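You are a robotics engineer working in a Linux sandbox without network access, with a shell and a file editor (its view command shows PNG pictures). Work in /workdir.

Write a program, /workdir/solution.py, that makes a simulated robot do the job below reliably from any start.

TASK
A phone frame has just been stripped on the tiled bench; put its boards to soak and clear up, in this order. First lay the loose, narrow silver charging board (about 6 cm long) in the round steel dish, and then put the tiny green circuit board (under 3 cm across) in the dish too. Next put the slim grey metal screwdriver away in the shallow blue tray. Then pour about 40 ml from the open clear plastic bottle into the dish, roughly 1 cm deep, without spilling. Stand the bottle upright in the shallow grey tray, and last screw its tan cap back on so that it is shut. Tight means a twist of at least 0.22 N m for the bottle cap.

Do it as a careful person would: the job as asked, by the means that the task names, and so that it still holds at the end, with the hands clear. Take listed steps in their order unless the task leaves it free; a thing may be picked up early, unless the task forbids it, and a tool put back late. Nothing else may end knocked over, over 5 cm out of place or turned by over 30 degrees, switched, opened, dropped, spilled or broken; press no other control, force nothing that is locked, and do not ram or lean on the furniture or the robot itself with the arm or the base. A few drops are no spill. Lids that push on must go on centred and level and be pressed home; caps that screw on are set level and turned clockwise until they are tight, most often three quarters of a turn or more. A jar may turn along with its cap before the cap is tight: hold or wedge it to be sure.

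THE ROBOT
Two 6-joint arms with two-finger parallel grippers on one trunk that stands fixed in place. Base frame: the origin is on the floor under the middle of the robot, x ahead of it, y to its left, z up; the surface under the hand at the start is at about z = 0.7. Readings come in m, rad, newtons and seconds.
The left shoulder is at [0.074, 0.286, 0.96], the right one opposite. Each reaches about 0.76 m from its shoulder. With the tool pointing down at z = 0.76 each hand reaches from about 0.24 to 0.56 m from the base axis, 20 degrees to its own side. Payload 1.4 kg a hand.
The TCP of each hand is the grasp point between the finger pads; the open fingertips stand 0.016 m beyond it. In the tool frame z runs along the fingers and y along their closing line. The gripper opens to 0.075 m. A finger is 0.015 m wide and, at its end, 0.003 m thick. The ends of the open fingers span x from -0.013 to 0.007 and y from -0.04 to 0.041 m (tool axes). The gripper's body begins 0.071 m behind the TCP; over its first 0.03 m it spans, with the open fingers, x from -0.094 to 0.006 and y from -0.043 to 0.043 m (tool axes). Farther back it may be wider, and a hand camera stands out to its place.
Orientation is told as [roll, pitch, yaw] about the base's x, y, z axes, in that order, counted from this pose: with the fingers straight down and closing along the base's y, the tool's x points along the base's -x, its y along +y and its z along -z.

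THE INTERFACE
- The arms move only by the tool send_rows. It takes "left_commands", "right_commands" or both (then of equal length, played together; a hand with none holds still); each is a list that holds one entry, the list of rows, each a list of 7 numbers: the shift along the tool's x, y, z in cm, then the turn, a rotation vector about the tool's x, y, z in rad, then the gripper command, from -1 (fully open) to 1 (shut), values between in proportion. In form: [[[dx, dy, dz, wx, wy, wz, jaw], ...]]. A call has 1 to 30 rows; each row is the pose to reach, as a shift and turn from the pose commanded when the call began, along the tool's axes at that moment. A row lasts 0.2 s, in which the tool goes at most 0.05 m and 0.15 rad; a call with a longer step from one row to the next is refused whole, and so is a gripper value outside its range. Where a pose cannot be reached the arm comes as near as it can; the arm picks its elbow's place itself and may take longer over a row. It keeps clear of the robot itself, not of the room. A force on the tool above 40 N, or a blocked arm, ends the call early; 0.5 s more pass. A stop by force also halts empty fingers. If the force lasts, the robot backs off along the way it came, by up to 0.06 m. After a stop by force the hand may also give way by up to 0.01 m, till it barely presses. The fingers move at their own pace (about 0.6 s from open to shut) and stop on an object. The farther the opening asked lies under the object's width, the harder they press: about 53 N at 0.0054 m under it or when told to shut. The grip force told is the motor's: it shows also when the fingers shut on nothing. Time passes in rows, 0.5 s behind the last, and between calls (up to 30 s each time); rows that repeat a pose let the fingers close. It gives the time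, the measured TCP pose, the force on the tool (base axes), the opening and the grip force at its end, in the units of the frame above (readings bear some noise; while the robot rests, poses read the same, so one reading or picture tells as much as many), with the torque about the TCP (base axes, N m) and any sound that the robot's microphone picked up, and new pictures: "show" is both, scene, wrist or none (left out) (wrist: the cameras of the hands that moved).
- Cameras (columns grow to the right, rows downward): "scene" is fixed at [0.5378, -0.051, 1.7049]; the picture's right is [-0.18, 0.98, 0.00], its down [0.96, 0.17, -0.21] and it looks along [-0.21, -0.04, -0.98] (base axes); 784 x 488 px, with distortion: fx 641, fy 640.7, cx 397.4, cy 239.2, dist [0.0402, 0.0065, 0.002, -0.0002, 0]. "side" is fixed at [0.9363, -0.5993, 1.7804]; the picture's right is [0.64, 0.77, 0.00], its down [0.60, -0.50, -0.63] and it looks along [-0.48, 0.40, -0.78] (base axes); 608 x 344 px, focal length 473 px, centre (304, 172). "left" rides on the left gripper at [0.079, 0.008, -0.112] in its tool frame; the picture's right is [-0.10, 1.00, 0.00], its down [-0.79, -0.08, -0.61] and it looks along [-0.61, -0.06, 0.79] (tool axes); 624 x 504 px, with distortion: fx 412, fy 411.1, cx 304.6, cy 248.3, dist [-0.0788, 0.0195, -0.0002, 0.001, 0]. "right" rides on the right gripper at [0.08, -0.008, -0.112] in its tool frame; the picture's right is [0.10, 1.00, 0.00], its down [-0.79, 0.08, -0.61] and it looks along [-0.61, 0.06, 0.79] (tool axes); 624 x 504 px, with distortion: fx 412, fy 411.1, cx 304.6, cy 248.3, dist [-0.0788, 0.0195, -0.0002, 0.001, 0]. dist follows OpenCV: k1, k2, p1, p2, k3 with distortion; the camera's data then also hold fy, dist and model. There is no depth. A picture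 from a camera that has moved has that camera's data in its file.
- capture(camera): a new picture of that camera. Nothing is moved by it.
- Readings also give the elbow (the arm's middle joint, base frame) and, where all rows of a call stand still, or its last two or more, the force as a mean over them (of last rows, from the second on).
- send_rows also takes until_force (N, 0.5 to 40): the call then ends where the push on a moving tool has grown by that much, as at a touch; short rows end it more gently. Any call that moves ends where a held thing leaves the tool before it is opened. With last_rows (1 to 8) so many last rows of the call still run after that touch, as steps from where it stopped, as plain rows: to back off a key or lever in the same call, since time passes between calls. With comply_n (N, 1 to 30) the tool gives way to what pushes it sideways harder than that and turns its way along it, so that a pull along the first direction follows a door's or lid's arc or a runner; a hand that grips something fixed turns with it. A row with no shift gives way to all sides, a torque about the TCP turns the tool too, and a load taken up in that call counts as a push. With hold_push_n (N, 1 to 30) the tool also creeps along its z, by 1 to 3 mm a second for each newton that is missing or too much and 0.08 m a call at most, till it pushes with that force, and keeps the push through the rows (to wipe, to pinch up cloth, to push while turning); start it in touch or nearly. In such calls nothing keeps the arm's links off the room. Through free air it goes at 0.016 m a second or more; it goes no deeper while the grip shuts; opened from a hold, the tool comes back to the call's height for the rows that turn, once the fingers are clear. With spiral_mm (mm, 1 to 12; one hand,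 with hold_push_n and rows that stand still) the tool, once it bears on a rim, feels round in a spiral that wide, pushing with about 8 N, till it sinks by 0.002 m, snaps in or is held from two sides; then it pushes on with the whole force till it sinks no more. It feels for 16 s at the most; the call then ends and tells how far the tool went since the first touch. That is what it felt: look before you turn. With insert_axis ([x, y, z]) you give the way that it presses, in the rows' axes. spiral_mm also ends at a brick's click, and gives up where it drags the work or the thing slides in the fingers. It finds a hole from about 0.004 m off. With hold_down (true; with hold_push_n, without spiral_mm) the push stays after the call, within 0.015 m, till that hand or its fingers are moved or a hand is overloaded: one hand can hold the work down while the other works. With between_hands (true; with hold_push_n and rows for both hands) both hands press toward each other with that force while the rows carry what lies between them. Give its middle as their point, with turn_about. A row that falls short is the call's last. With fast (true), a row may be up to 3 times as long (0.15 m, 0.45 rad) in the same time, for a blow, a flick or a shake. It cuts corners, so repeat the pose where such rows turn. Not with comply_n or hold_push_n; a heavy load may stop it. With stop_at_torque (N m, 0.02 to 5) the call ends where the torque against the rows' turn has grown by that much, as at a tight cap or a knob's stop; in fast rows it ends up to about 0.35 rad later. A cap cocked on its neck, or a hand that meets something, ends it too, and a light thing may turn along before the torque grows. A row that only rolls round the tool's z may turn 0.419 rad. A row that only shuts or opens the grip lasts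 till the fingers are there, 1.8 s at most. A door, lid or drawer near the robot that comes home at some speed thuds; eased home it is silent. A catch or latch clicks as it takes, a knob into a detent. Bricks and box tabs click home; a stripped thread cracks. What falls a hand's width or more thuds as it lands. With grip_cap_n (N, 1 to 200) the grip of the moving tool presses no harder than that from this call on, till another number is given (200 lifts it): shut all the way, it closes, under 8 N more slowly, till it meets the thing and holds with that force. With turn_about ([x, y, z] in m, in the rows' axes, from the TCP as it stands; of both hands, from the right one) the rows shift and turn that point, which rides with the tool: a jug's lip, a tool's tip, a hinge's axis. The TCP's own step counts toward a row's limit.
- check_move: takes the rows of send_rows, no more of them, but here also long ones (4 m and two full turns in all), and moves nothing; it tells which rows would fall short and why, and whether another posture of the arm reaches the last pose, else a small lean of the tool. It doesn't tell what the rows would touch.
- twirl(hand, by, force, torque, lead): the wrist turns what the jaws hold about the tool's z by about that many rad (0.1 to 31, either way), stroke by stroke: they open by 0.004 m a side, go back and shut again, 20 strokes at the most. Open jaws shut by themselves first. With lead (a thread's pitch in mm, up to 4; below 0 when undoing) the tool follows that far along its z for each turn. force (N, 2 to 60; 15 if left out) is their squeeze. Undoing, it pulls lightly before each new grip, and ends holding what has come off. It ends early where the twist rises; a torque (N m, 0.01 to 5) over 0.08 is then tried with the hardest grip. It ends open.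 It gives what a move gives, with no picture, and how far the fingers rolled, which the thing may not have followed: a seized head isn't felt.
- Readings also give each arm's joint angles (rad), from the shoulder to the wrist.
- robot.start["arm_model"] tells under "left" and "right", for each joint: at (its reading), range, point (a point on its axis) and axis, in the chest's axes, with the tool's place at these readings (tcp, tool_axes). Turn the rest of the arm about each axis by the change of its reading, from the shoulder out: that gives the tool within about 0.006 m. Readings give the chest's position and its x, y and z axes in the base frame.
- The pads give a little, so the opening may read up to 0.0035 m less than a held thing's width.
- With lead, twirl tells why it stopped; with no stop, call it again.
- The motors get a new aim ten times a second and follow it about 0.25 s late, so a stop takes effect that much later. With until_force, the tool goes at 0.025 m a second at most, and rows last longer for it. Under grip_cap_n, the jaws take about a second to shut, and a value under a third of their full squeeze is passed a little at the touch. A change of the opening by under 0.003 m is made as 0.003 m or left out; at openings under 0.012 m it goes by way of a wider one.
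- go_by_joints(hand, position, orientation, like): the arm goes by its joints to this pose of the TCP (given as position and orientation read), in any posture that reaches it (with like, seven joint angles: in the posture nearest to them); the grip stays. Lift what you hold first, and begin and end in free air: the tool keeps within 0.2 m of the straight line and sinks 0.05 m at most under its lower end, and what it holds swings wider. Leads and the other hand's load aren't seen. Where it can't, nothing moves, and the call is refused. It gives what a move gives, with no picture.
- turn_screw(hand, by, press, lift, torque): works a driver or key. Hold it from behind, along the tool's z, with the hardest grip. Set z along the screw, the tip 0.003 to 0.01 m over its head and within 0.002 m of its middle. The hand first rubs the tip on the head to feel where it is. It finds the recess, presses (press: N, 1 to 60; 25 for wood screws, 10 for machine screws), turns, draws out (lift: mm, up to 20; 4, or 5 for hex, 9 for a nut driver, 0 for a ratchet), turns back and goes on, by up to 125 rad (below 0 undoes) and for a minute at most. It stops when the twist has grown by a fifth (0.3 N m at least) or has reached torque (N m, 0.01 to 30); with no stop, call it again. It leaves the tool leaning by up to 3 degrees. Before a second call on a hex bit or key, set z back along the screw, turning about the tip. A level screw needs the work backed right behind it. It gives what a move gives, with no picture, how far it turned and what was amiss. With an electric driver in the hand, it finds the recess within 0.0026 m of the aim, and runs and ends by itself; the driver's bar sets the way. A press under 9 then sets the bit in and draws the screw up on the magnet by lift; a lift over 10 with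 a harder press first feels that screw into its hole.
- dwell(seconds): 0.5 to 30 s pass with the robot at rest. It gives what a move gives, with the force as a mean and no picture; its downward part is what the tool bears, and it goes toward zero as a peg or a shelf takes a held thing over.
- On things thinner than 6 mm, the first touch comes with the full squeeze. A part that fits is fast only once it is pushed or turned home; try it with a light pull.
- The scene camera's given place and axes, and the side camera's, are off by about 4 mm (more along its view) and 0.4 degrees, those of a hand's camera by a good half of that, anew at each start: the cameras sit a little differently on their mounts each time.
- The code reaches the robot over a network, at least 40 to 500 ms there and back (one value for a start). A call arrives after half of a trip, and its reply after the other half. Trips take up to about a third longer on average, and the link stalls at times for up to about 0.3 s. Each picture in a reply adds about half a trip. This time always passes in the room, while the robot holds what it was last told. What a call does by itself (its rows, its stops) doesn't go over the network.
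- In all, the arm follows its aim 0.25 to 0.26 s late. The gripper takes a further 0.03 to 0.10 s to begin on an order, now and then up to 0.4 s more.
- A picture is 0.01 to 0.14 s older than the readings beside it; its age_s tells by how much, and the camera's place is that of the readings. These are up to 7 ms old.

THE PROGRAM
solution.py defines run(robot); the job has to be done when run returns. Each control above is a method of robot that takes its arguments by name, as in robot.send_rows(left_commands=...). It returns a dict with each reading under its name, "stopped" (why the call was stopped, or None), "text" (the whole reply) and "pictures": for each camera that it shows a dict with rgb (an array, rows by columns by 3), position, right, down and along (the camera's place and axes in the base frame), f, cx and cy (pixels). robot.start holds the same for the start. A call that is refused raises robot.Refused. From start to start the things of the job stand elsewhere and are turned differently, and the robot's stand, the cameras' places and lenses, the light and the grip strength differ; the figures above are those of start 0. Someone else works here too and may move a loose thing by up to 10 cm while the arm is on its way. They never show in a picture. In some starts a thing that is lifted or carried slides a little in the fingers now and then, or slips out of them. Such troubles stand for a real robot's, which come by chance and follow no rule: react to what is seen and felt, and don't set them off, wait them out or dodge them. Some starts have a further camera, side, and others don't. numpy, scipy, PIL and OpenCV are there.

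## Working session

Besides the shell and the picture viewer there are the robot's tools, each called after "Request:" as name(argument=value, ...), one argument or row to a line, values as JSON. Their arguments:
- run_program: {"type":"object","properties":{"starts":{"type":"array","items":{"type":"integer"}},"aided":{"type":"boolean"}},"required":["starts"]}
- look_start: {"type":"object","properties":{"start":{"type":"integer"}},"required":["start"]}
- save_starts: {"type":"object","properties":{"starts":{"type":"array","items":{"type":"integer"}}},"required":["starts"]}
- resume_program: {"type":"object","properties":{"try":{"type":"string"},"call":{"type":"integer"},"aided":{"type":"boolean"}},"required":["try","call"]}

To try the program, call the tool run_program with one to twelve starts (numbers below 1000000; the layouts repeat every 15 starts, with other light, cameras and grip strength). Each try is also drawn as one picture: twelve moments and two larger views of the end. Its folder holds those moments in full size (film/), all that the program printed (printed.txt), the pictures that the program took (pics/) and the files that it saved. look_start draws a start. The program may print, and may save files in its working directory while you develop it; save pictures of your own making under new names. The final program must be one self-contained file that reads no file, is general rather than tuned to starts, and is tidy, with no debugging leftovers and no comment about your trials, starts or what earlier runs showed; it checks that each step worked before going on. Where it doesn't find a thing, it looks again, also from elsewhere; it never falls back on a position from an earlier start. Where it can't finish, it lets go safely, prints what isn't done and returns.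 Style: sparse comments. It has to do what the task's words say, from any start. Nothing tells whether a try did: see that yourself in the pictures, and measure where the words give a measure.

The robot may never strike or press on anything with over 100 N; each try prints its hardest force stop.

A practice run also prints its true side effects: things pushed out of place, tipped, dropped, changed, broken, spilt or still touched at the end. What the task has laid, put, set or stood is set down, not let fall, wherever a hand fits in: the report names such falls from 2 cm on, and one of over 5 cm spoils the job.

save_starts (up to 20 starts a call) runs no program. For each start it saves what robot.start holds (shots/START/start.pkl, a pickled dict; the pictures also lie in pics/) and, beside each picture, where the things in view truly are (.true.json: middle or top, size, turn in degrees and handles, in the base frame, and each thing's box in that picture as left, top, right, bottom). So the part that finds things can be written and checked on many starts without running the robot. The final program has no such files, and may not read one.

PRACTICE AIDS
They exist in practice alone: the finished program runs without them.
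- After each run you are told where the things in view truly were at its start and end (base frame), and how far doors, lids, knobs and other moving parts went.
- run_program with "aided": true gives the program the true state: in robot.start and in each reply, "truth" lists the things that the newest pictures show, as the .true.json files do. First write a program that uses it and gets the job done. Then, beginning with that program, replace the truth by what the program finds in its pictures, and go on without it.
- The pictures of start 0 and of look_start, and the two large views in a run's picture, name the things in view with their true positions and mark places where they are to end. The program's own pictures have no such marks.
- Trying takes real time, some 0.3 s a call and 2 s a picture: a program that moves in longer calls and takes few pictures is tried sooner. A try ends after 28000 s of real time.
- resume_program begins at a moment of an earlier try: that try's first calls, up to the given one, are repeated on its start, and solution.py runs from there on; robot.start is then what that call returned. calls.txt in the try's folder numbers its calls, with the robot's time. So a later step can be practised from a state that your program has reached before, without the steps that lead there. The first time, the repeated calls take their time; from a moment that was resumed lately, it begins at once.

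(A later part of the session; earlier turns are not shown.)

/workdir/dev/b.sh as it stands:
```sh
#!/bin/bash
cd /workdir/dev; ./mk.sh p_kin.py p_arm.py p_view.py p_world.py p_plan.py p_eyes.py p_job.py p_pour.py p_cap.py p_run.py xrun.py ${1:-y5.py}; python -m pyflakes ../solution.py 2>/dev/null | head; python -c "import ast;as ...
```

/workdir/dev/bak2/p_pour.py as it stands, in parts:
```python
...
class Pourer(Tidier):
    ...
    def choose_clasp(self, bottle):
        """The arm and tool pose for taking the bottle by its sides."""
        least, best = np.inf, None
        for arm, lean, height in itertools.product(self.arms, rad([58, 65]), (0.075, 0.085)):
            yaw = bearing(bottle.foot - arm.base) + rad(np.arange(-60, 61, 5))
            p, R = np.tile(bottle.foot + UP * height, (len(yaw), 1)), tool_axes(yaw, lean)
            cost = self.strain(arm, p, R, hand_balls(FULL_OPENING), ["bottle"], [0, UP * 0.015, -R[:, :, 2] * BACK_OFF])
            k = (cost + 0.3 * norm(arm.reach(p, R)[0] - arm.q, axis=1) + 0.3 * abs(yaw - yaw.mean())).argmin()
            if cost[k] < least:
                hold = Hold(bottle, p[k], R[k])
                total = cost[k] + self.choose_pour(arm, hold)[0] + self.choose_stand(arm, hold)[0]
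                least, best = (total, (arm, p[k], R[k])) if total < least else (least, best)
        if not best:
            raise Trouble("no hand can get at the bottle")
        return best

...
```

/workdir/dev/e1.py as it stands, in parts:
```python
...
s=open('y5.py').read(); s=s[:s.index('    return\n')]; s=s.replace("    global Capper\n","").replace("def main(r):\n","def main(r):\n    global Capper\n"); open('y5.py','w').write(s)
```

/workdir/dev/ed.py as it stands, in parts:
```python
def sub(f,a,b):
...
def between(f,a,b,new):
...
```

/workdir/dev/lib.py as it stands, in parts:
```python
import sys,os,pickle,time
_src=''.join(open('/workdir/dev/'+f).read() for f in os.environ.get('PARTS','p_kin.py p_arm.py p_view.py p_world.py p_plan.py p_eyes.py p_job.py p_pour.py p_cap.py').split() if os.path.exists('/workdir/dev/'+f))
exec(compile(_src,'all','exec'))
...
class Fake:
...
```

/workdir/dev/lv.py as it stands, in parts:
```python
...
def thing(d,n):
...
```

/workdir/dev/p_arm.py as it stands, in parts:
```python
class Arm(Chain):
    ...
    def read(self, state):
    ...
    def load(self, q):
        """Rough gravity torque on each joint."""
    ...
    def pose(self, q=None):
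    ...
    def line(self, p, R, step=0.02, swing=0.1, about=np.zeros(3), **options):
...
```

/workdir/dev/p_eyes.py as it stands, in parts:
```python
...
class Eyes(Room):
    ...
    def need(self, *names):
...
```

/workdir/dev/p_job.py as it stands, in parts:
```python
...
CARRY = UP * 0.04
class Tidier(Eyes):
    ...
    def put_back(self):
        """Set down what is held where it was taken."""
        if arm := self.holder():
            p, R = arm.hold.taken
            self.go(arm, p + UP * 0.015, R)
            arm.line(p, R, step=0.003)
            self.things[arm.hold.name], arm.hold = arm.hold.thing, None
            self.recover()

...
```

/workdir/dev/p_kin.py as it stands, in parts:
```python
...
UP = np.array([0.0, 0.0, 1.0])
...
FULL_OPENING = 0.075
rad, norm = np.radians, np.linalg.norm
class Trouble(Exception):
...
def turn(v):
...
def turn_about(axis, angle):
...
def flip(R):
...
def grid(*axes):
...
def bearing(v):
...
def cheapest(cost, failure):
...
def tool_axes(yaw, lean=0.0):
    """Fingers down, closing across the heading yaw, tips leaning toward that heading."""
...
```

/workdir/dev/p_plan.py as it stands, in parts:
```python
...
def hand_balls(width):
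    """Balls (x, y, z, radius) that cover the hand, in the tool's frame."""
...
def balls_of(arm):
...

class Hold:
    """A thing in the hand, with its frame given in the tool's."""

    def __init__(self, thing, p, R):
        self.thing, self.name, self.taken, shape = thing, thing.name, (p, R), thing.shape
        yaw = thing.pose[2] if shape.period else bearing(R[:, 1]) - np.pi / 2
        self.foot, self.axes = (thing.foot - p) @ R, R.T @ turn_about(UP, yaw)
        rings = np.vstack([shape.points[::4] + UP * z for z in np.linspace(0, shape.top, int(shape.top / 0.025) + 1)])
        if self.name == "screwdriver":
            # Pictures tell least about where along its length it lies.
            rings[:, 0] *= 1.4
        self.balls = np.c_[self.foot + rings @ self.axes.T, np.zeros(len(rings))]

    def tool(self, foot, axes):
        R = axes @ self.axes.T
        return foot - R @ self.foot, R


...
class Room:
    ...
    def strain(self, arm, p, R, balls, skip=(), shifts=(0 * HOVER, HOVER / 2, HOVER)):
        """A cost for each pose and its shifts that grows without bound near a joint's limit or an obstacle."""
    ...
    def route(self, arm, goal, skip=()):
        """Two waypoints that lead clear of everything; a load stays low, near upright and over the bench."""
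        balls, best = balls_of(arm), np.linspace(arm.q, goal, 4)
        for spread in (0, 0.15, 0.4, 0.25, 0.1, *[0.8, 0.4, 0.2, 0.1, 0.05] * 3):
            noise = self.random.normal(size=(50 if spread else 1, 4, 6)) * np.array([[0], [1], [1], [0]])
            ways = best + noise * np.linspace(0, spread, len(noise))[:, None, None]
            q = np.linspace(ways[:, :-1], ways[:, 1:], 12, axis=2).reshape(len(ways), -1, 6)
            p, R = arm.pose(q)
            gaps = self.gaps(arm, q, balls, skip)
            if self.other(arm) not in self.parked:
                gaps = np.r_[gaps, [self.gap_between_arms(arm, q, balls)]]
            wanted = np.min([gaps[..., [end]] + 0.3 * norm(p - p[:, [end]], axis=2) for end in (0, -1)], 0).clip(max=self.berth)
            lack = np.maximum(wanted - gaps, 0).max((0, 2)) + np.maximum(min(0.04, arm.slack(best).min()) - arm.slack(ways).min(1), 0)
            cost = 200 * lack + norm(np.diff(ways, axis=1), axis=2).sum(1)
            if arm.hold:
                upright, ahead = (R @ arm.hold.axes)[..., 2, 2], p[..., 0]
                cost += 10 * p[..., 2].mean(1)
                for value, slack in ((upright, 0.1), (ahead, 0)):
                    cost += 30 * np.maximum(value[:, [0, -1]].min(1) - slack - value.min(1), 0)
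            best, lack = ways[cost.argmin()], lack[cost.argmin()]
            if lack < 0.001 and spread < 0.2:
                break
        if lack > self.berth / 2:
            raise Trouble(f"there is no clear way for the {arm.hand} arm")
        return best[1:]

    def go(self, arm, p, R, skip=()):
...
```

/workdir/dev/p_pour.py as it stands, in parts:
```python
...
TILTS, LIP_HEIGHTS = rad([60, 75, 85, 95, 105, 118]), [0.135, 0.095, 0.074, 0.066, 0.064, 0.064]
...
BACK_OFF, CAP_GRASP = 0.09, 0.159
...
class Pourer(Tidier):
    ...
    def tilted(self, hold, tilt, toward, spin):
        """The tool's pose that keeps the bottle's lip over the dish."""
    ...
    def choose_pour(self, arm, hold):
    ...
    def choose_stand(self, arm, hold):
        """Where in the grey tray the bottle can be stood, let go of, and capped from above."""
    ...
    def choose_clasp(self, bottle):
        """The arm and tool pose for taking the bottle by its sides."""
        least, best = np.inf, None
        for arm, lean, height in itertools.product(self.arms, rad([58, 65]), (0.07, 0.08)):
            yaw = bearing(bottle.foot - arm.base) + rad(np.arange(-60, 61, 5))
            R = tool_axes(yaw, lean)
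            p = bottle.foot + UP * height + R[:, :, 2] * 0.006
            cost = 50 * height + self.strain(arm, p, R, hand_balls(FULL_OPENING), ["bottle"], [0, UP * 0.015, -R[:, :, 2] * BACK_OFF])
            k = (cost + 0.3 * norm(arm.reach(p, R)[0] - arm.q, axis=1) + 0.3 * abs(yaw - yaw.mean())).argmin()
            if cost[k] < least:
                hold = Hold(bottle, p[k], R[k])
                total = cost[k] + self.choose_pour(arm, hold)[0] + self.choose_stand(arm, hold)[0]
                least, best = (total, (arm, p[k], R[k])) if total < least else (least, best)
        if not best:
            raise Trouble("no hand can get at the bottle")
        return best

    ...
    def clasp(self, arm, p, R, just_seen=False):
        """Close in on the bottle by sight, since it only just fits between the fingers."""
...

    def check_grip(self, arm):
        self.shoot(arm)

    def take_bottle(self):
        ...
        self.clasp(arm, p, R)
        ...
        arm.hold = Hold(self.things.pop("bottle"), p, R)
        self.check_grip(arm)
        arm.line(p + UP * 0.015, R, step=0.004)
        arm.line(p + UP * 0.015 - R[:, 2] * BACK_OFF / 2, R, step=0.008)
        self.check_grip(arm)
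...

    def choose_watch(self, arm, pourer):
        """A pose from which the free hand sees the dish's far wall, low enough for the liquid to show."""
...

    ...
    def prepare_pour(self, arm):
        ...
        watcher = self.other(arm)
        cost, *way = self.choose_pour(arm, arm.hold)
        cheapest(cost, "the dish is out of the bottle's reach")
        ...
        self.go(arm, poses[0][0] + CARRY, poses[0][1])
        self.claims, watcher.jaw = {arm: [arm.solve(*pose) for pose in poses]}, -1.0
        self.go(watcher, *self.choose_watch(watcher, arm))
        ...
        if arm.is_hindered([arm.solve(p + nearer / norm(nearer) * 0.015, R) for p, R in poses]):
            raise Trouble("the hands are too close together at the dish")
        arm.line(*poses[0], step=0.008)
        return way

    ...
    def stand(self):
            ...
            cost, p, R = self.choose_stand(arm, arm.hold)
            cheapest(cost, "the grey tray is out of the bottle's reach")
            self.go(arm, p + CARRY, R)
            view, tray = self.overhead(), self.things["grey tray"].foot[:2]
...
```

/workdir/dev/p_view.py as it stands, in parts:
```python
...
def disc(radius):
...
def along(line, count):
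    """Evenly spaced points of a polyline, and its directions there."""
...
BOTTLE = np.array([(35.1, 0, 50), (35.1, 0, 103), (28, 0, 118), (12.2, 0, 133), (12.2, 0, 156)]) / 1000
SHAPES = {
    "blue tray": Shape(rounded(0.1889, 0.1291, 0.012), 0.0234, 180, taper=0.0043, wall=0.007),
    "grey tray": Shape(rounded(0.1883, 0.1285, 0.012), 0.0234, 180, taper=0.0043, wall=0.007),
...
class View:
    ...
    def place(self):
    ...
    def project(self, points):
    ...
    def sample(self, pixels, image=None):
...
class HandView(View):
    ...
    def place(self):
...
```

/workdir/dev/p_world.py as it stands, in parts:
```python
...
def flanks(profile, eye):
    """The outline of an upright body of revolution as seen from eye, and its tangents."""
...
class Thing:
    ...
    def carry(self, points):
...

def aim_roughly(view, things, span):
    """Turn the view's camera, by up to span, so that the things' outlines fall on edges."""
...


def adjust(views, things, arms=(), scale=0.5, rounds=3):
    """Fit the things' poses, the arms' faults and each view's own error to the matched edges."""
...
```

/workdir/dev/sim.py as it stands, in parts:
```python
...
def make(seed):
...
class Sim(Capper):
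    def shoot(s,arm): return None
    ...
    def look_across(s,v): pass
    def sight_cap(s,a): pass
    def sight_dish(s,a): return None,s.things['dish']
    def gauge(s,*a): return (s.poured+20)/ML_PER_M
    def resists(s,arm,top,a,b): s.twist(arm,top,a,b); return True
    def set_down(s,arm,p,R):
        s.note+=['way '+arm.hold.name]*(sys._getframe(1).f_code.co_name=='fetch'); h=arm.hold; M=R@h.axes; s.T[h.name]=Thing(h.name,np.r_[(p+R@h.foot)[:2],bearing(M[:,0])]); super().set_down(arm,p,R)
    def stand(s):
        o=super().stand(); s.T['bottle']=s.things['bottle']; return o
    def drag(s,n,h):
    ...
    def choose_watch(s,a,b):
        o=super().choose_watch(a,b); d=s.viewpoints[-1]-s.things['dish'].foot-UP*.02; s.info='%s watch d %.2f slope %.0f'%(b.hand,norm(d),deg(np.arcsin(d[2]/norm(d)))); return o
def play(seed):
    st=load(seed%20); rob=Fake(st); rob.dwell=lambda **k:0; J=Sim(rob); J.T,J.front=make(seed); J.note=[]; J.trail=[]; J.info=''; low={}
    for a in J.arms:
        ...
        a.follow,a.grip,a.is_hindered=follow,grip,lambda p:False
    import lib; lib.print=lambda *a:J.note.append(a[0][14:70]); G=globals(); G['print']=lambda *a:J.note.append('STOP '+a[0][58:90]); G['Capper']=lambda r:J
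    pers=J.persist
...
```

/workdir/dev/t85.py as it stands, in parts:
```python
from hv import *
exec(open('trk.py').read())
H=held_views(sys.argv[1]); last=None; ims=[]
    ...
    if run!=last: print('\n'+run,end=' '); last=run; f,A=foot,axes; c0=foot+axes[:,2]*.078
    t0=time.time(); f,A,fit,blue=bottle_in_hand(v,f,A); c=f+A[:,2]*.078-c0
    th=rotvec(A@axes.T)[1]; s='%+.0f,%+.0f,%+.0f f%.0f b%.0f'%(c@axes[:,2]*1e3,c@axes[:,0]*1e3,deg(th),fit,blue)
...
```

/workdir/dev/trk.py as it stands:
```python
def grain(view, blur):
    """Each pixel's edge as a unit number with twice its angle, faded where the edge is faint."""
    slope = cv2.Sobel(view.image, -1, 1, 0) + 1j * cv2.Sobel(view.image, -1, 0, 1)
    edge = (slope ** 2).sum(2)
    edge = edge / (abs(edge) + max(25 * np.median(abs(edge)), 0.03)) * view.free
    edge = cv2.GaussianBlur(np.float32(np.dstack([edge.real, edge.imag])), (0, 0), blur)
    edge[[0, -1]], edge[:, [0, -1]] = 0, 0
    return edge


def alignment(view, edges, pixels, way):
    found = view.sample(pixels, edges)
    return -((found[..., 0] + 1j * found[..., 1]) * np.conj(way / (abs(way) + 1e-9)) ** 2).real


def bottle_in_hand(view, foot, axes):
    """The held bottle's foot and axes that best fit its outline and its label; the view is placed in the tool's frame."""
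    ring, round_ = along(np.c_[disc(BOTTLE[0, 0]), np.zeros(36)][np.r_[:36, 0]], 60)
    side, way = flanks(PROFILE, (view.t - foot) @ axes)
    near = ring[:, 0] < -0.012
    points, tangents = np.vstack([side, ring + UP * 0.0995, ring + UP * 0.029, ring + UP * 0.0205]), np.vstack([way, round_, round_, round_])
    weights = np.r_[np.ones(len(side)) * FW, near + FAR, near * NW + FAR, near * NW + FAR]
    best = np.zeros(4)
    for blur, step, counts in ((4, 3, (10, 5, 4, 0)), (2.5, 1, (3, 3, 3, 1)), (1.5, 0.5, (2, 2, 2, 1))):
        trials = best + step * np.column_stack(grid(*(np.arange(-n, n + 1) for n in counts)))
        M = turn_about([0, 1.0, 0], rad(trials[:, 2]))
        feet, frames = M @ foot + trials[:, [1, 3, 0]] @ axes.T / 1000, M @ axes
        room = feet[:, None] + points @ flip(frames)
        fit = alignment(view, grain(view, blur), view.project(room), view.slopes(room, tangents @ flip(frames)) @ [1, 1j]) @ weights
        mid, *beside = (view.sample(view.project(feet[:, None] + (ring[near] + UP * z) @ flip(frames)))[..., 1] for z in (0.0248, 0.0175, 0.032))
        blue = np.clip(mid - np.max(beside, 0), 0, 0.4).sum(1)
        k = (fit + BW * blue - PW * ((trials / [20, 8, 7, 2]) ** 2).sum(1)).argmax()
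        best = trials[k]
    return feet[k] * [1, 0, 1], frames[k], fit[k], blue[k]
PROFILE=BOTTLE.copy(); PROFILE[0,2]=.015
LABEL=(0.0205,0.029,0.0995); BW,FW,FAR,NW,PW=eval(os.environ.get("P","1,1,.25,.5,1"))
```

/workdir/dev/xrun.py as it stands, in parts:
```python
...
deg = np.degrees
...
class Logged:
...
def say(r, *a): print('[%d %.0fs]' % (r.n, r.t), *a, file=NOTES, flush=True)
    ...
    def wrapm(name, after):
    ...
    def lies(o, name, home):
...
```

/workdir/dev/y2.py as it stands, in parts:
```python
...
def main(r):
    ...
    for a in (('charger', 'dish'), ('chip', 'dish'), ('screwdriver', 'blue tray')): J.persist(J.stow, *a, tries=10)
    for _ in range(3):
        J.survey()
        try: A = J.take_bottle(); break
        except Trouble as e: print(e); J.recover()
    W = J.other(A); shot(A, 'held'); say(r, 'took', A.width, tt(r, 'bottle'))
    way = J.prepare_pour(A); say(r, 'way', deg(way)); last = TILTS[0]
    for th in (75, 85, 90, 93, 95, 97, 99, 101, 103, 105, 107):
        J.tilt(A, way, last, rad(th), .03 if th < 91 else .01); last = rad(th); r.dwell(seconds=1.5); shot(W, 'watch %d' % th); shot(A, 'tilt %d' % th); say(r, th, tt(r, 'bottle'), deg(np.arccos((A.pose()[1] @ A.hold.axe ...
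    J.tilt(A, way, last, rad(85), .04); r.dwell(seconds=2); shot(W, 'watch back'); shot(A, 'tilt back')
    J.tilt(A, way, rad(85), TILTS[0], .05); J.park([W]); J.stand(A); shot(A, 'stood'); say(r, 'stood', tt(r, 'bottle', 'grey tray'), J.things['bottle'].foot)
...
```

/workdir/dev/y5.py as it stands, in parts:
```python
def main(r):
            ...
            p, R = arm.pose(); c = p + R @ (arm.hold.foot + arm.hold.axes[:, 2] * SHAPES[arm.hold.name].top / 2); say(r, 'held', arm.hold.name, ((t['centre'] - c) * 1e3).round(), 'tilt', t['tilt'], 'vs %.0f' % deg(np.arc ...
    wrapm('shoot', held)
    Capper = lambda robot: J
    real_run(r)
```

```bash
cd /workdir/dev; mkdir -p bak3; cp p_*.py bak3/; cat ed.py; cat > /tmp/e.py <<'EOF'
import sys; sys.path.insert(0,'/workdir/dev')
from ed import *
# world
between('p_world.py','def aim_roughly(','def adjust(','''def grain(view, blur):
    """Each pixel's edge as a unit vector at twice its angle, faded where the edge is faint."""
    slope = cv2.Sobel(view.image, -1, 1, 0) + 1j * cv2.Sobel(view.image, -1, 0, 1)
    edge = (slope ** 2).sum(2)
    edge = edge / (abs(edge) + max(25 * np.median(abs(edge)), 0.03)) * view.free
    edge = cv2.GaussianBlur(np.float32(np.dstack([edge.real, edge.imag])), (0, 0), blur)
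    edge[[0, -1]], edge[:, [0, -1]] = 0, 0
    return edge


def alignment(view, edges, pixels, slopes):
    """How well the edges at these pixels run along the slopes."""
    way = slopes @ [1, -1j]
    return -(view.sample(pixels, edges) @ [1, 1j] * (way / (abs(way) + 1e-9)) ** 2).real


def aim_roughly(view, things, span):
    """Turn the view's camera, by up to span, so that the things' outlines fall on edges."""
    outlines = [thing.edge(view.t) for thing in things]
    points = np.vstack([thing.carry(outline[0]) for thing, outline in zip(things, outlines)])
    slopes = view.slopes(points, np.vstack([outline[1] for outline in outlines]))
    edges, best = grain(view, 2.5), (-np.inf, None)
    tilts = np.array(list(itertools.product(np.arange(-span, span, rad(0.35)), repeat=2)))
    for roll in np.arange(-span, span + 1e-3, rad(1)):
        rolled = view.t + (points - view.t) @ turn(view.R[:, 2] * roll)
        flow = [view.slopes(rolled, np.cross(rolled - view.t, axis)) for axis in view.R.T[:2]]
        fit = alignment(view, edges, view.project(rolled) + np.tensordot(tilts, flow, 1), slopes).sum(1)
        best = max(best, (fit.max(), tuple(view.R @ [*tilts[fit.argmax()], roll])))
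    view.noise[3:] += best[1]
    view.place()


def bottle_in_hand(view, foot, axes):
    """The held bottle's foot and axes that best fit its outline and its label, and how well; the view is placed in the tool's frame."""
    ring, around = along(np.c_[disc(BOTTLE[0, 0]), np.zeros(36)][np.r_[:36, 0]], 60)
    sides, upward = flanks(np.vstack([BOTTLE[0] * [1, 1, 0.3], BOTTLE[1:]]), (view.t - foot) @ axes)
    points, tangents = np.vstack([sides, *(ring + UP * z for z in LABEL)]), np.vstack([upward, around, around, around])
    near, best = ring[:, 0] < -0.012, np.zeros(4)
    weights = np.r_[np.ones(len(sides)), near / 2 + 0.25, near / 2 + 0.25, near + 0.25]
    for blur, step, counts in ((4, 3, (5, 0, 10, 4)), (2.5, 1, (3, 1, 3, 3)), (1.5, 0.5, (2, 1, 2, 2))):
        # Shifts in mm and a swing about the fingers' closing line in degrees.
        trials = best + step * np.column_stack(grid(*(np.arange(-n, n + 1) for n in counts)))
        swing = turn_about([0, 1.0, 0], rad(trials[:, 3]))
        feet, frames = (swing @ foot + trials[:, :3] @ axes.T / 1000)[:, None], flip(swing @ axes)
        placed = feet + points @ frames
        fit = alignment(view, grain(view, blur), view.project(placed), view.slopes(placed, tangents @ frames)) @ weights
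        band, *beside = (view.sample(view.project(feet + (ring[near] + UP * z) @ frames))[..., 1] for z in (0.0248, 0.0175, 0.032))
        blue = np.clip(band - np.max(beside, 0), 0, 0.4).sum(1)
        k = (fit + blue - ((trials / [8, 2, 20, 7]) ** 2).sum(1)).argmax()
        best = trials[k]
    return feet[k, 0] * [1, 0, 1], frames[k].T, fit[k]


''')
sub('p_view.py','SHAPES = {\n','# Heights of the label\'s edges; between the first two runs a blue band.\nLABEL = (0.0205, 0.029, 0.0995)\nSHAPES = {\n')
# plan
between('p_plan.py','class Hold:','    def tool(self','''class Hold:
    """A thing in the hand, with its frame given in the tool's."""

    def __init__(self, thing, p, R):
        self.thing, self.name, shape = thing, thing.name, thing.shape
        self.taken = thing.foot, turn_about(UP, thing.pose[2] if shape.period else bearing(R[:, 1]) - np.pi / 2)
        self.foot, self.axes = (thing.foot - p) @ R, R.T @ self.taken[1]
        self.rings = np.vstack([shape.points[::4] + UP * z for z in np.linspace(0, shape.top, int(shape.top / 0.025) + 1)])
        if self.name == "screwdriver":
            # Pictures tell least about where along its length it lies.
            self.rings[:, 0] *= 1.4

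    @property
    def balls(self):
        return np.c_[self.foot + self.rings @ self.axes.T, np.zeros(len(self.rings))]

''')
sub('p_plan.py','''        balls, best = balls_of(arm), np.linspace(arm.q, goal, 4)
''','''        balls, best = balls_of(arm), np.linspace(arm.q, goal, 4)
        if arm.hold and arm.hold.name == "bottle":
            # Leave room for it to slide down.
            balls = np.vstack([balls, arm.hold.balls[:len(arm.hold.rings) // 3] - np.r_[arm.hold.axes[:, 2] * 0.02, 0]])
''')
sub('p_job.py','p, R = arm.hold.taken','p, R = arm.hold.tool(*arm.hold.taken)')
# pour
sub('p_pour.py','''            R = tool_axes(yaw, lean)
            p = bottle.foot + UP * height + R[:, :, 2] * 0.006
''','''            p, R = np.tile(bottle.foot + UP * height, (len(yaw), 1)), tool_axes(yaw, lean)
''')
between('p_pour.py','    def check_grip(self','    def choose_watch(','''    def has_slid(self, arm):
        """Look how the bottle lies in the hand, and go by that if it has changed."""
        view, seen = self.shoot(arm), copy.copy(arm.hold)
        view.t, view.R = arm.eye, arm.lens
        seen.foot, seen.axes, fit = bottle_in_hand(view, seen.foot, seen.axes)
        if fit > 22 and norm(seen.balls - arm.hold.balls, axis=1).max() > 0.006:
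            arm.hold = seen
        return arm.hold is seen

    def regrip(self, reason):
        self.put_back()
        raise Trouble(reason)

    def take_bottle(self):
        self.need("bottle", "dish", "grey tray")
        arm, p, R = self.choose_clasp(self.things["bottle"])
        self.clasp(arm, p, R)
        p, R = arm.pose()
        arm.hold = Hold(self.things.pop("bottle"), p, R)
        arm.line(p + UP * 0.015, R, step=0.004)
        arm.line(p + UP * 0.015 - R[:, 2] * BACK_OFF / 2, R, step=0.008)
        if self.has_slid(arm):
            across, _, height = -arm.hold.foot @ arm.hold.axes
            if height > 0.093 or abs(across) > 0.018:
                self.regrip("the bottle has slid too far in the fingers")
        return arm

''')
between('p_pour.py','        cost, *way = self.choose_pour(arm, arm.hold)','        self.claims, watcher.jaw','''        for _ in range(3):
            cost, *way = self.choose_pour(arm, arm.hold)
            if np.isinf(cost):
                self.regrip("the dish is out of reach with this grip")
            poses = [self.tilted(arm.hold, tilt, *way) for tilt in TILTS]
            self.go(arm, poses[0][0] + CARRY, poses[0][1])
            if not self.has_slid(arm):
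                break
''')
sub('p_pour.py','        arm.line(*poses[0], step=0.008)\n        return way','        return way')
sub('p_pour.py','''            self.check_grip(arm)
            tilt = min''','''            if self.has_slid(arm):
                self.tilt -= rad(2)
            arm.line(*self.tilted(arm.hold, TILTS[0], *way), step=0.008)
            tilt = min''')
sub('p_pour.py','''            cheapest(cost, "the grey tray is out of the bottle's reach")
''','''            if np.isinf(cost):
                self.regrip("the grey tray is out of reach with this grip")
''')
sub('p_pour.py','''        self.check_grip(arm)
        arm.line(p + UP * 0.015, R, step=0.008)
        arm.settle''','''        if self.has_slid(arm):
            return False
        arm.line(p + UP * 0.015, R, step=0.008)
        arm.settle''')
EOF
python /tmp/e.py; grep -n "def grid" -A3 p_kin.py; grep -n "def along" -A10 p_view.py p_kin.py; grep -n "def sample" -A8 p_view.py; grep -n "def cheapest" -A6 p_*.py; cat lib.py | head -30
```

```text
def sub(f,a,b):
    s=open(f).read(); assert s.count(a)==1,(f,s.count(a),a); open(f,'w').write(s.replace(a,b))
def between(f,a,b,new):
    s=open(f).read(); i=s.index(a); j=s.index(b,i) if b else len(s); open(f,'w').write(s[:i]+new+s[j:])
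48:def grid(*axes):
49-    return [values.ravel() for values in np.meshgrid(*axes, indexing="ij")]
50-
51-
p_view.py:13:def along(line, count):
p_view.py-14-    """Evenly spaced points of a polyline, and its directions there."""
p_view.py-15-    way = np.r_[0, np.cumsum(norm(np.diff(line, axis=0), axis=1) + 1e-9)]
p_view.py-16-    at = (np.arange(count) + 0.5) / count * way[-1]
p_view.py-17-    before, points, after = (np.column_stack([np.interp(at + d, way, c) for c in line.T]) for d in (-3e-4, 0, 3e-4))
p_view.py-18-    return points, (after - before) / norm(after - before, axis=1)[:, None]
p_view.py-19-
p_view.py-20-
p_view.py-21-class Shape:
p_view.py-22-    """An outline, the height at which it shows, and the turn after which it looks the same."""
p_view.py-23-
141:    def sample(self, pixels, image=None):
142-        u = pixels.astype(np.float32)
143-        image = self.image if image is None else image
144-        return cv2.remap(image, u[..., 0], u[..., 1], cv2.INTER_LINEAR, borderMode=cv2.BORDER_REPLICATE)
145-
146-    def cover(self, mask, points, margin, value=0):
147-        hull = cv2.convexHull(np.int32(np.round(self.project(points))))
148-        cv2.fillConvexPoly(mask, hull, value)
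149-        return cv2.polylines(mask, [hull], True, 0, 2 * margin + 1)
p_kin.py:69:def cheapest(cost, failure):
p_kin.py-70-    if not np.isfinite(np.min(cost)):
p_kin.py-71-        raise Trouble(failure)
p_kin.py-72-    return np.argmin(cost)
p_kin.py-73-
p_kin.py-74-
p_kin.py-75-def tool_axes(yaw, lean=0.0):
import sys,os,pickle,time
_src=''.join(open('/workdir/dev/'+f).read() for f in os.environ.get('PARTS','p_kin.py p_arm.py p_view.py p_world.py p_plan.py p_eyes.py p_job.py p_pour.py p_cap.py').split() if os.path.exists('/workdir/dev/'+f))
exec(compile(_src,'all','exec'))
deg=np.degrees
np.set_printoptions(precision=4, suppress=True, linewidth=170)
from ds import data,RUNS
from mont import mont
from lay import layout
KEY={'blue tray':'blue','grey tray':'grey','screwdriver':'driver'}
def truths(tr):
    out={}
    for n in SHAPES:
        k=KEY.get(n,n)
        if k in tr: out[n]=tr[k]+[0,0,np.pi/2*(n=='charger')]
    return out
class Fake:
    def __init__(s,st): s.start=st
def load(s): return pickle.load(open(f'/workdir/shots/{s}/start.pkl','rb'))
def handview(a,o):
    a.q,a.play,a.state=o['q'],o['play'],o['state']
    return HandView(o['pictures'][a.hand],a)
def cached(s):
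    C=pickle.load(open('/workdir/dev/calib.pkl','rb'))[s]; st,caps,tr=data(s); T=truths(tr); T.update(C['things']); arms={h:Arm(Fake(st),h) for h in HANDS}; V={}
    for h,a in arms.items(): a.faults[:]=C['faults'][h]; a.eye=C['eye'][h]
    for k,o in caps:
        if k in HANDS: v=handview(arms[k],o); v.noise[:]=C['noise'][k,o['tag']]; key=k[0]+o['tag']
        else:
            v=View(o['pictures'][k]); key=k+'2'*(k in V)
            if k=='scene': v.noise[:]=C['scene']
        v.place(); v.rgb=o['pictures'][k]['rgb']; V[key]=v
```

```bash
cd /workdir/dev; cat > /tmp/e.py <<'EOF'
import sys; sys.path.insert(0,'/workdir/dev')
from ed import *
sub('p_pour.py','''            raise Trouble("the hands are too close together at the dish")
        return way''','''            raise Trouble("the hands are too close together at the dish")
        arm.line(*poses[0], step=0.008)
        return way''')
sub('p_pour.py','''                self.tilt -= rad(2)
            arm.line(*self.tilted''','''                self.tilt -= rad(2)
                arm.line(*self.tilted''')
sub('p_plan.py','arm.hold.balls[:len(arm.hold.rings) // 3] - ','arm.hold.balls - ')
sub('sim.py','''    def sight_cap(s,a): pass
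''','''    def sight_cap(s,a): pass
    def has_slid(s,arm):
        if not os.environ.get('SLIDE') or s.rng.random()>.3 or s.slides>=2: return False
        s.slides+=1; h=copy.copy(arm.hold); M=turn_about([0,1.,0],rad(s.rng.uniform(-9,9))); d=np.array([s.rng.uniform(-.006,.006),0,s.rng.uniform(-.02,.008)])
        h.foot,h.axes=M@h.foot+h.axes@d,M@h.axes; arm.hold=h; s.info+=' slid@'+sys._getframe(1).f_code.co_name; return True
''')
sub('sim.py',"J.note=[]; J.trail=[];","J.note=[]; J.rng=np.random.default_rng(seed); J.slides=0; J.trail=[];")
sub('sim.py',"s.info='%s watch","s.info+=' %s watch")
sub('t85.py',"exec(open('trk.py').read())","PROFILE=BOTTLE")
sub('t85.py',"f,A,fit,blue=bottle_in_hand(v,f,A);","f,A,fit=bottle_in_hand(v,f,A); blue=0;")
EOF
python /tmp/e.py; export OMP_NUM_THREADS=1; (timeout 560 python t85.py 060 | cut -c1-330) & (ALL=1 timeout 560 python sim.py "range(15)" > /tmp/s1.txt 2>&1); wait; cat /tmp/s1.txt
```

```text
1006 +2,+6,-1 f38 b0 (-2,-1,-1) | +2,+6,-1 f35 b0 (-2,-2,+1) | +0,+4,-1 f36 b0 (+2,+1,-2) | +1,+3,-3 f36 b0 (+0,+2,-1) | +0,+4,-1 f36 b0 (+0,+0,-2) | +0,+4,-1 f36 b0 (+1,+1,-2) | +0,+4,-1 f36 b0 (+1,+1,-2) | +0,+4,-1 f36 b0 (+1,+1,-2) | -0,+5,-3 f38 b0 (+1,+0,-3) | +0,+4,-4 f38 b0 (+1,+1,-2) | +0,+4,-4 f37 b0 (+0,+0,-2) | +2,+3,
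1007 -3,+3,-1 f38 b0 (+3,+9,-1) | -3,+4,+1 f37 b0 (+2,+7,-1) | -3,+5,+2 f39 b0 (+4,-1,-1) | -3,+5,+2 f39 b0 (+3,-1,-1) | -3,+5,+2 f38 b0 (+3,-1,-1) | -3,+5,+2 f38 b0 (+3,-1,-1) | -3,+5,+2 f39 b0 (+3,-1,-1) | -3,+5,+2 f38 b0 (+3,-1,-1) | -3,+5,+2 f38 b0 (+3,-1,-1) | -3,+5,+2 f39 b0 (+3,-1,-1) | -3,+5,+2 f39 b0 (+3,-1,-1) | -2,+3,
1009 -2,+4,+3 f39 b0 (+2,+3,-3) | -2,+4,+3 f39 b0 (+1,+2,-2) | -2,+2,-2 f47 b0 (+3,+1,-1) | -2,+2,-2 f48 b0 (+3,+1,-1) | -2,+2,-2 f47 b0 (+2,+1,-1) | -2,+2,-2 f47 b0 (+2,+1,-1) | +2,+2,-2 f41 b0 (+2,+1,+0) | +2,+2,-2 f41 b0 (+2,+1,-1) | +2,+2,-2 f40 b0 (+2,+1,+0) | +2,+2,-2 f40 b0 (+2,+1,+0) | +2,+2,-2 f41 b0 (+2,+1,-0) | +2,+2,
t241 +2,+1,+0 f30 b0 (-3,+6,-0) | +2,+2,+0 f32 b0 (-3,+5,+0) | +3,+0,-2 f33 b0 (-2,+4,+1) | +3,-3,-2 f34 b0 (-2,+6,+1) | +3,-5,-1 f36 b0 (-2,+5,+1) | +3,-5,-1 f34 b0 (-2,+5,+1) | +10,-7,+4 f31 b0 (-3,+6,+1) | +10,-7,+4 f30 b0 (-2,+4,+1) | +10,-7,+4 f30 b0 (-2,+5,+1) | +10,-7,+4 f31 b0 (-2,+4,+1) | +10,-7,+5 f30 b0 (-2,+5,+0) | +
t259 -2,+3,+0 f47 b0 (+2,+7,-1) | -19,+4,-1 f52 b0 (+1,+7,+1) | -19,+3,-5 f53 b0 (+2,+3,+2) | -19,+3,-5 f54 b0 (+1,+4,+2) | -19,+3,-5 f54 b0 (+1,+4,+2) | -19,+3,-5 f54 b0 (+2,+4,+2) | -19,+3,-7 f54 b0 (+1,+5,+3) | -19,+3,-7 f54 b0 (+1,+4,+2) | -19,+3,-7 f54 b0 (+2,+5,+3) | -19,+3,-7 f54 b0 (+2,+5,+3) | -19,+3,-7 f54 b0 (+1,+5,+3
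0 5s  right watch d 0.38 slope 30 {'0 ml.': 1} {}
1 7s  right watch d 0.34 slope 30 {'0 ml.': 1} {}
2 5s  right watch d 0.38 slope 30 {'0 ml.': 1} {}
3 5s  right watch d 0.34 slope 30 {'0 ml.': 1} {}
4 6s  right watch d 0.34 slope 30 {'0 ml.': 1} {}
5 5s  right watch d 0.38 slope 30 {'0 ml.': 1} {}
6 5s  right watch d 0.34 slope 30 {'0 ml.': 1} {}
7 5s  left watch d 0.38 slope 30 {'0 ml.': 1} {}
8 6s  right watch d 0.38 slope 30 {'drag charger': 1, '0 ml.': 1} {}
9 5s  right watch d 0.38 slope 30 {'0 ml.': 1} {}
10 4s  right watch d 0.30 slope 30 {'0 ml.': 1} {}
11 5s  right watch d 0.38 slope 30 {'drag chip': 1, '0 ml.': 1} {}
12 8s  right watch d 0.38 slope 30 {'drag chip': 1, '0 ml.': 1} {}
13 5s  right watch d 0.34 slope 30 {'0 ml.': 1} {}
14 4s  right watch d 0.38 slope 30 {'0 ml.': 1} {}
```

```bash
cd /workdir/dev; export OMP_NUM_THREADS=1; sed -i "s/lib.print=lambda \*a:J.note.append(a\[0\]\[14:70\])/lib.print=lambda *a:a[0][:6]=='Poured' or J.note.append(a[0][14:70])/" sim.py; (SLIDE=1 timeout 560 python sim.py "range(0,45)" > /tmp/s1.txt 2>&1) & (SLIDE=1 timeout 560 python sim.py "range(45,90)" > /tmp/s2.txt 2>&1); wait; cat /tmp/s1.txt /tmp/s2.txt
```

```text
4 6s  right watch d 0.34 slope 30 slid@pour slid@stand {"'bottle'.": 1} {}
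5 5s  right watch d 0.38 slope 30 slid@pour slid@stand {"'bottle'.": 1} {}
8 6s  right watch d 0.38 slope 30 {'drag charger': 1} {}
9 5s  slid@prepare_pour right watch d 0.38 slope 30 slid@stand {"'bottle'.": 1} {}
11 8s  slid@take_bottle slid@prepare_pour right watch d 0.34 slope 30 {'drag chip': 1} {}
12 7s  slid@take_bottle right watch d 0.38 slope 30 slid@pour {'drag chip': 1} {}
13 5s  right watch d 0.34 slope 30 slid@pour slid@stand {"'bottle'.": 1} {}
19 7s  right watch d 0.30 slope 30 slid@pour right watch d 0.34 slope 30 {'the right arm cannot reach [0.553 0.05  0.833].': 1, 'the dish is out of reach with this grip.': 1} {}
21 5s  right watch d 0.34 slope 30 slid@pour slid@stand {"'bottle'.": 1} {}
22 6s  slid@prepare_pour right watch d 0.34 slope 30 slid@stand {'drag chip': 1, "'bottle'.": 1} {}
26 5s  slid@prepare_pour right watch d 0.34 slope 30 slid@pour {'drag chip': 1} {}
27 5s  right watch d 0.38 slope 30 slid@pour slid@pour {'drag chip': 1} {}
30 6s  slid@take_bottle right watch d 0.34 slope 30 slid@stand {"'bottle'.": 1} {}
31 7s  slid@prepare_pour slid@prepare_pour right watch d 0.34 slope 30 {'drag chip': 1} {}
35 7s  right watch d 0.38 slope 30 slid@stand {"'bottle'.": 1} {}
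37 7s  right watch d 0.34 slope 30 slid@pour slid@stand {'drag chip': 1, "'bottle'.": 1} {}
41 1s  {'no hand can get at the bottle.': 8, 'STOP  pouring 40 ml into the dish; st': 1} {}
42 8s  right watch d 0.38 slope 30 slid@stand slid@stand {'drag chip': 1, "'bottle'.": 2} {}
44 6s  slid@take_bottle slid@prepare_pour right watch d 0.38 slope 30 {'drag chip': 1} {}
45 5s  right watch d 0.38 slope 30 {'drag charger': 1} {}
50 5s  right watch d 0.38 slope 30 slid@stand {"'bottle'.": 1} {}
52 6s  left watch d 0.38 slope 30 slid@pour slid@stand {'way charger': 1, "'bottle'.": 1} {}
57 8s  right watch d 0.38 slope 30 {'drag chip': 1} {}
58 4s  right watch d 0.38 slope 30 slid@pour slid@stand {"'bottle'.": 1} {}
61 6s  right watch d 0.38 slope 30 {'way charger': 1} {}
63 5s  right watch d 0.38 slope 30 slid@pour slid@stand {"'bottle'.": 1} {}
67 6s  slid@prepare_pour right watch d 0.38 slope 30 slid@stand {"'bottle'.": 1} {}
71 6s  slid@take_bottle slid@prepare_pour right watch d 0.38 slope 30 {'the dish is out of reach with this grip.': 1} {}
72 6s  slid@prepare_pour right watch d 0.34 slope 30 slid@pour {'drag chip': 1} {}
73 4s  right watch d 0.38 slope 30 slid@pour slid@stand {"'bottle'.": 1} {}
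76 5s  left watch d 0.38 slope 30 slid@stand slid@stand {"'bottle'.": 2} {}
77 5s  right watch d 0.38 slope 30 slid@pour slid@stand {"'bottle'.": 1} {}
81 6s  slid@prepare_pour right watch d 0.34 slope 30 slid@pour {'drag chip': 1} {}
82 6s  right watch d 0.34 slope 30 slid@pour slid@pour {'way charger': 1, 'drag chip': 1} {}
84 5s  right watch d 0.38 slope 30 slid@stand slid@stand {"'bottle'.": 2} {}
87 6s  right watch d 0.38 slope 30 slid@pour {'way charger': 1} {}
```

```bash
cd /workdir/dev; export OMP_NUM_THREADS=1; sed -i "s/o=super().stand(); s.T\['bottle'\]=s.things\['bottle'\]; return o/o=super().stand(); o and s.T.update(bottle=s.things['bottle']); return o/" sim.py; cat > t86.py <<'EOF'
from sim import *
for seed in eval(sys.argv[1]):
    st=load(seed%20); rob=Fake(st); J=Sim(rob); J.T,J.front=make(seed); J.things={n:t for n,t in J.T.items() if n not in('charger','chip','screwdriver')}
    b=J.things['bottle']; print(seed,{n:t.pose[:2].round(3).tolist() for n,t in J.things.items()},J.front)
    for arm,lean,height in itertools.product(J.arms,rad([50,58,65,72]),(.07,.08,.09)):
        yaw=bearing(b.foot-arm.base)+rad(np.arange(-60,61,5)); p,R=np.tile(b.foot+UP*height,(len(yaw),1)),tool_axes(yaw,lean)
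        c=J.strain(arm,p,R,hand_balls(FULL_OPENING),['bottle'],[0,UP*.015,-R[:,:,2]*BACK_OFF]); k=c.argmin()
        if c[k]<99: h=Hold(b,p[k],R[k]); print(arm.hand,deg(lean).round(),height,c[k].round(2),J.choose_pour(arm,h)[0].round(2),J.choose_stand(arm,h)[0].round(2))
EOF
python t86.py "[41]"
```

```text
41 {'cap': [0.44, -0.01], 'phone': [0.7, -0.05], 'can': [0.666, 0.404], 'blue tray': [0.62, 0.19], 'dish': [0.556, -0.011], 'grey tray': [0.472, -0.256], 'bottle': [0.795, -0.234]} 0.33999999999999997
right 72.0 0.07 2.73 0.46 1.32
right 72.0 0.08 0.98 0.46 0.76
right 72.0 0.09 0.65 0.46 0.65
```

```bash
cd /workdir/dev; export OMP_NUM_THREADS=1; cat > /tmp/e.py <<'EOF'
import sys; sys.path.insert(0,'/workdir/dev')
from ed import *
sub('p_pour.py','rad([58, 65]), (0.07, 0.08)','rad([58, 65, 72]), (0.07, 0.08)')
sub('p_pour.py','''            cost = 50 * height + self.strain(arm, p, R, hand_balls(FULL_OPENING), ["bottle"], [0, UP * 0.015, -R[:, :, 2] * BACK_OFF])
''','''            cost = self.strain(arm, p, R, hand_balls(FULL_OPENING), ["bottle"], [0, UP * 0.015, -R[:, :, 2] * BACK_OFF])
            cost += 50 * height + 20 * max(lean - rad(65), 0)
''')
sub('y5.py',"    wrapm('shoot', held)\n","    wrapm('shoot', held)\n    wrapm('has_slid', lambda o, arm: o and say(r, 'SLID', (-arm.hold.foot @ arm.hold.axes * 1e3).round(), deg(np.arccos(-arm.hold.axes[2, 2])).round()))\n")
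EOF
python /tmp/e.py; python sim.py "[41,3,7]"; ./b.sh
```

```text
(no output)
```

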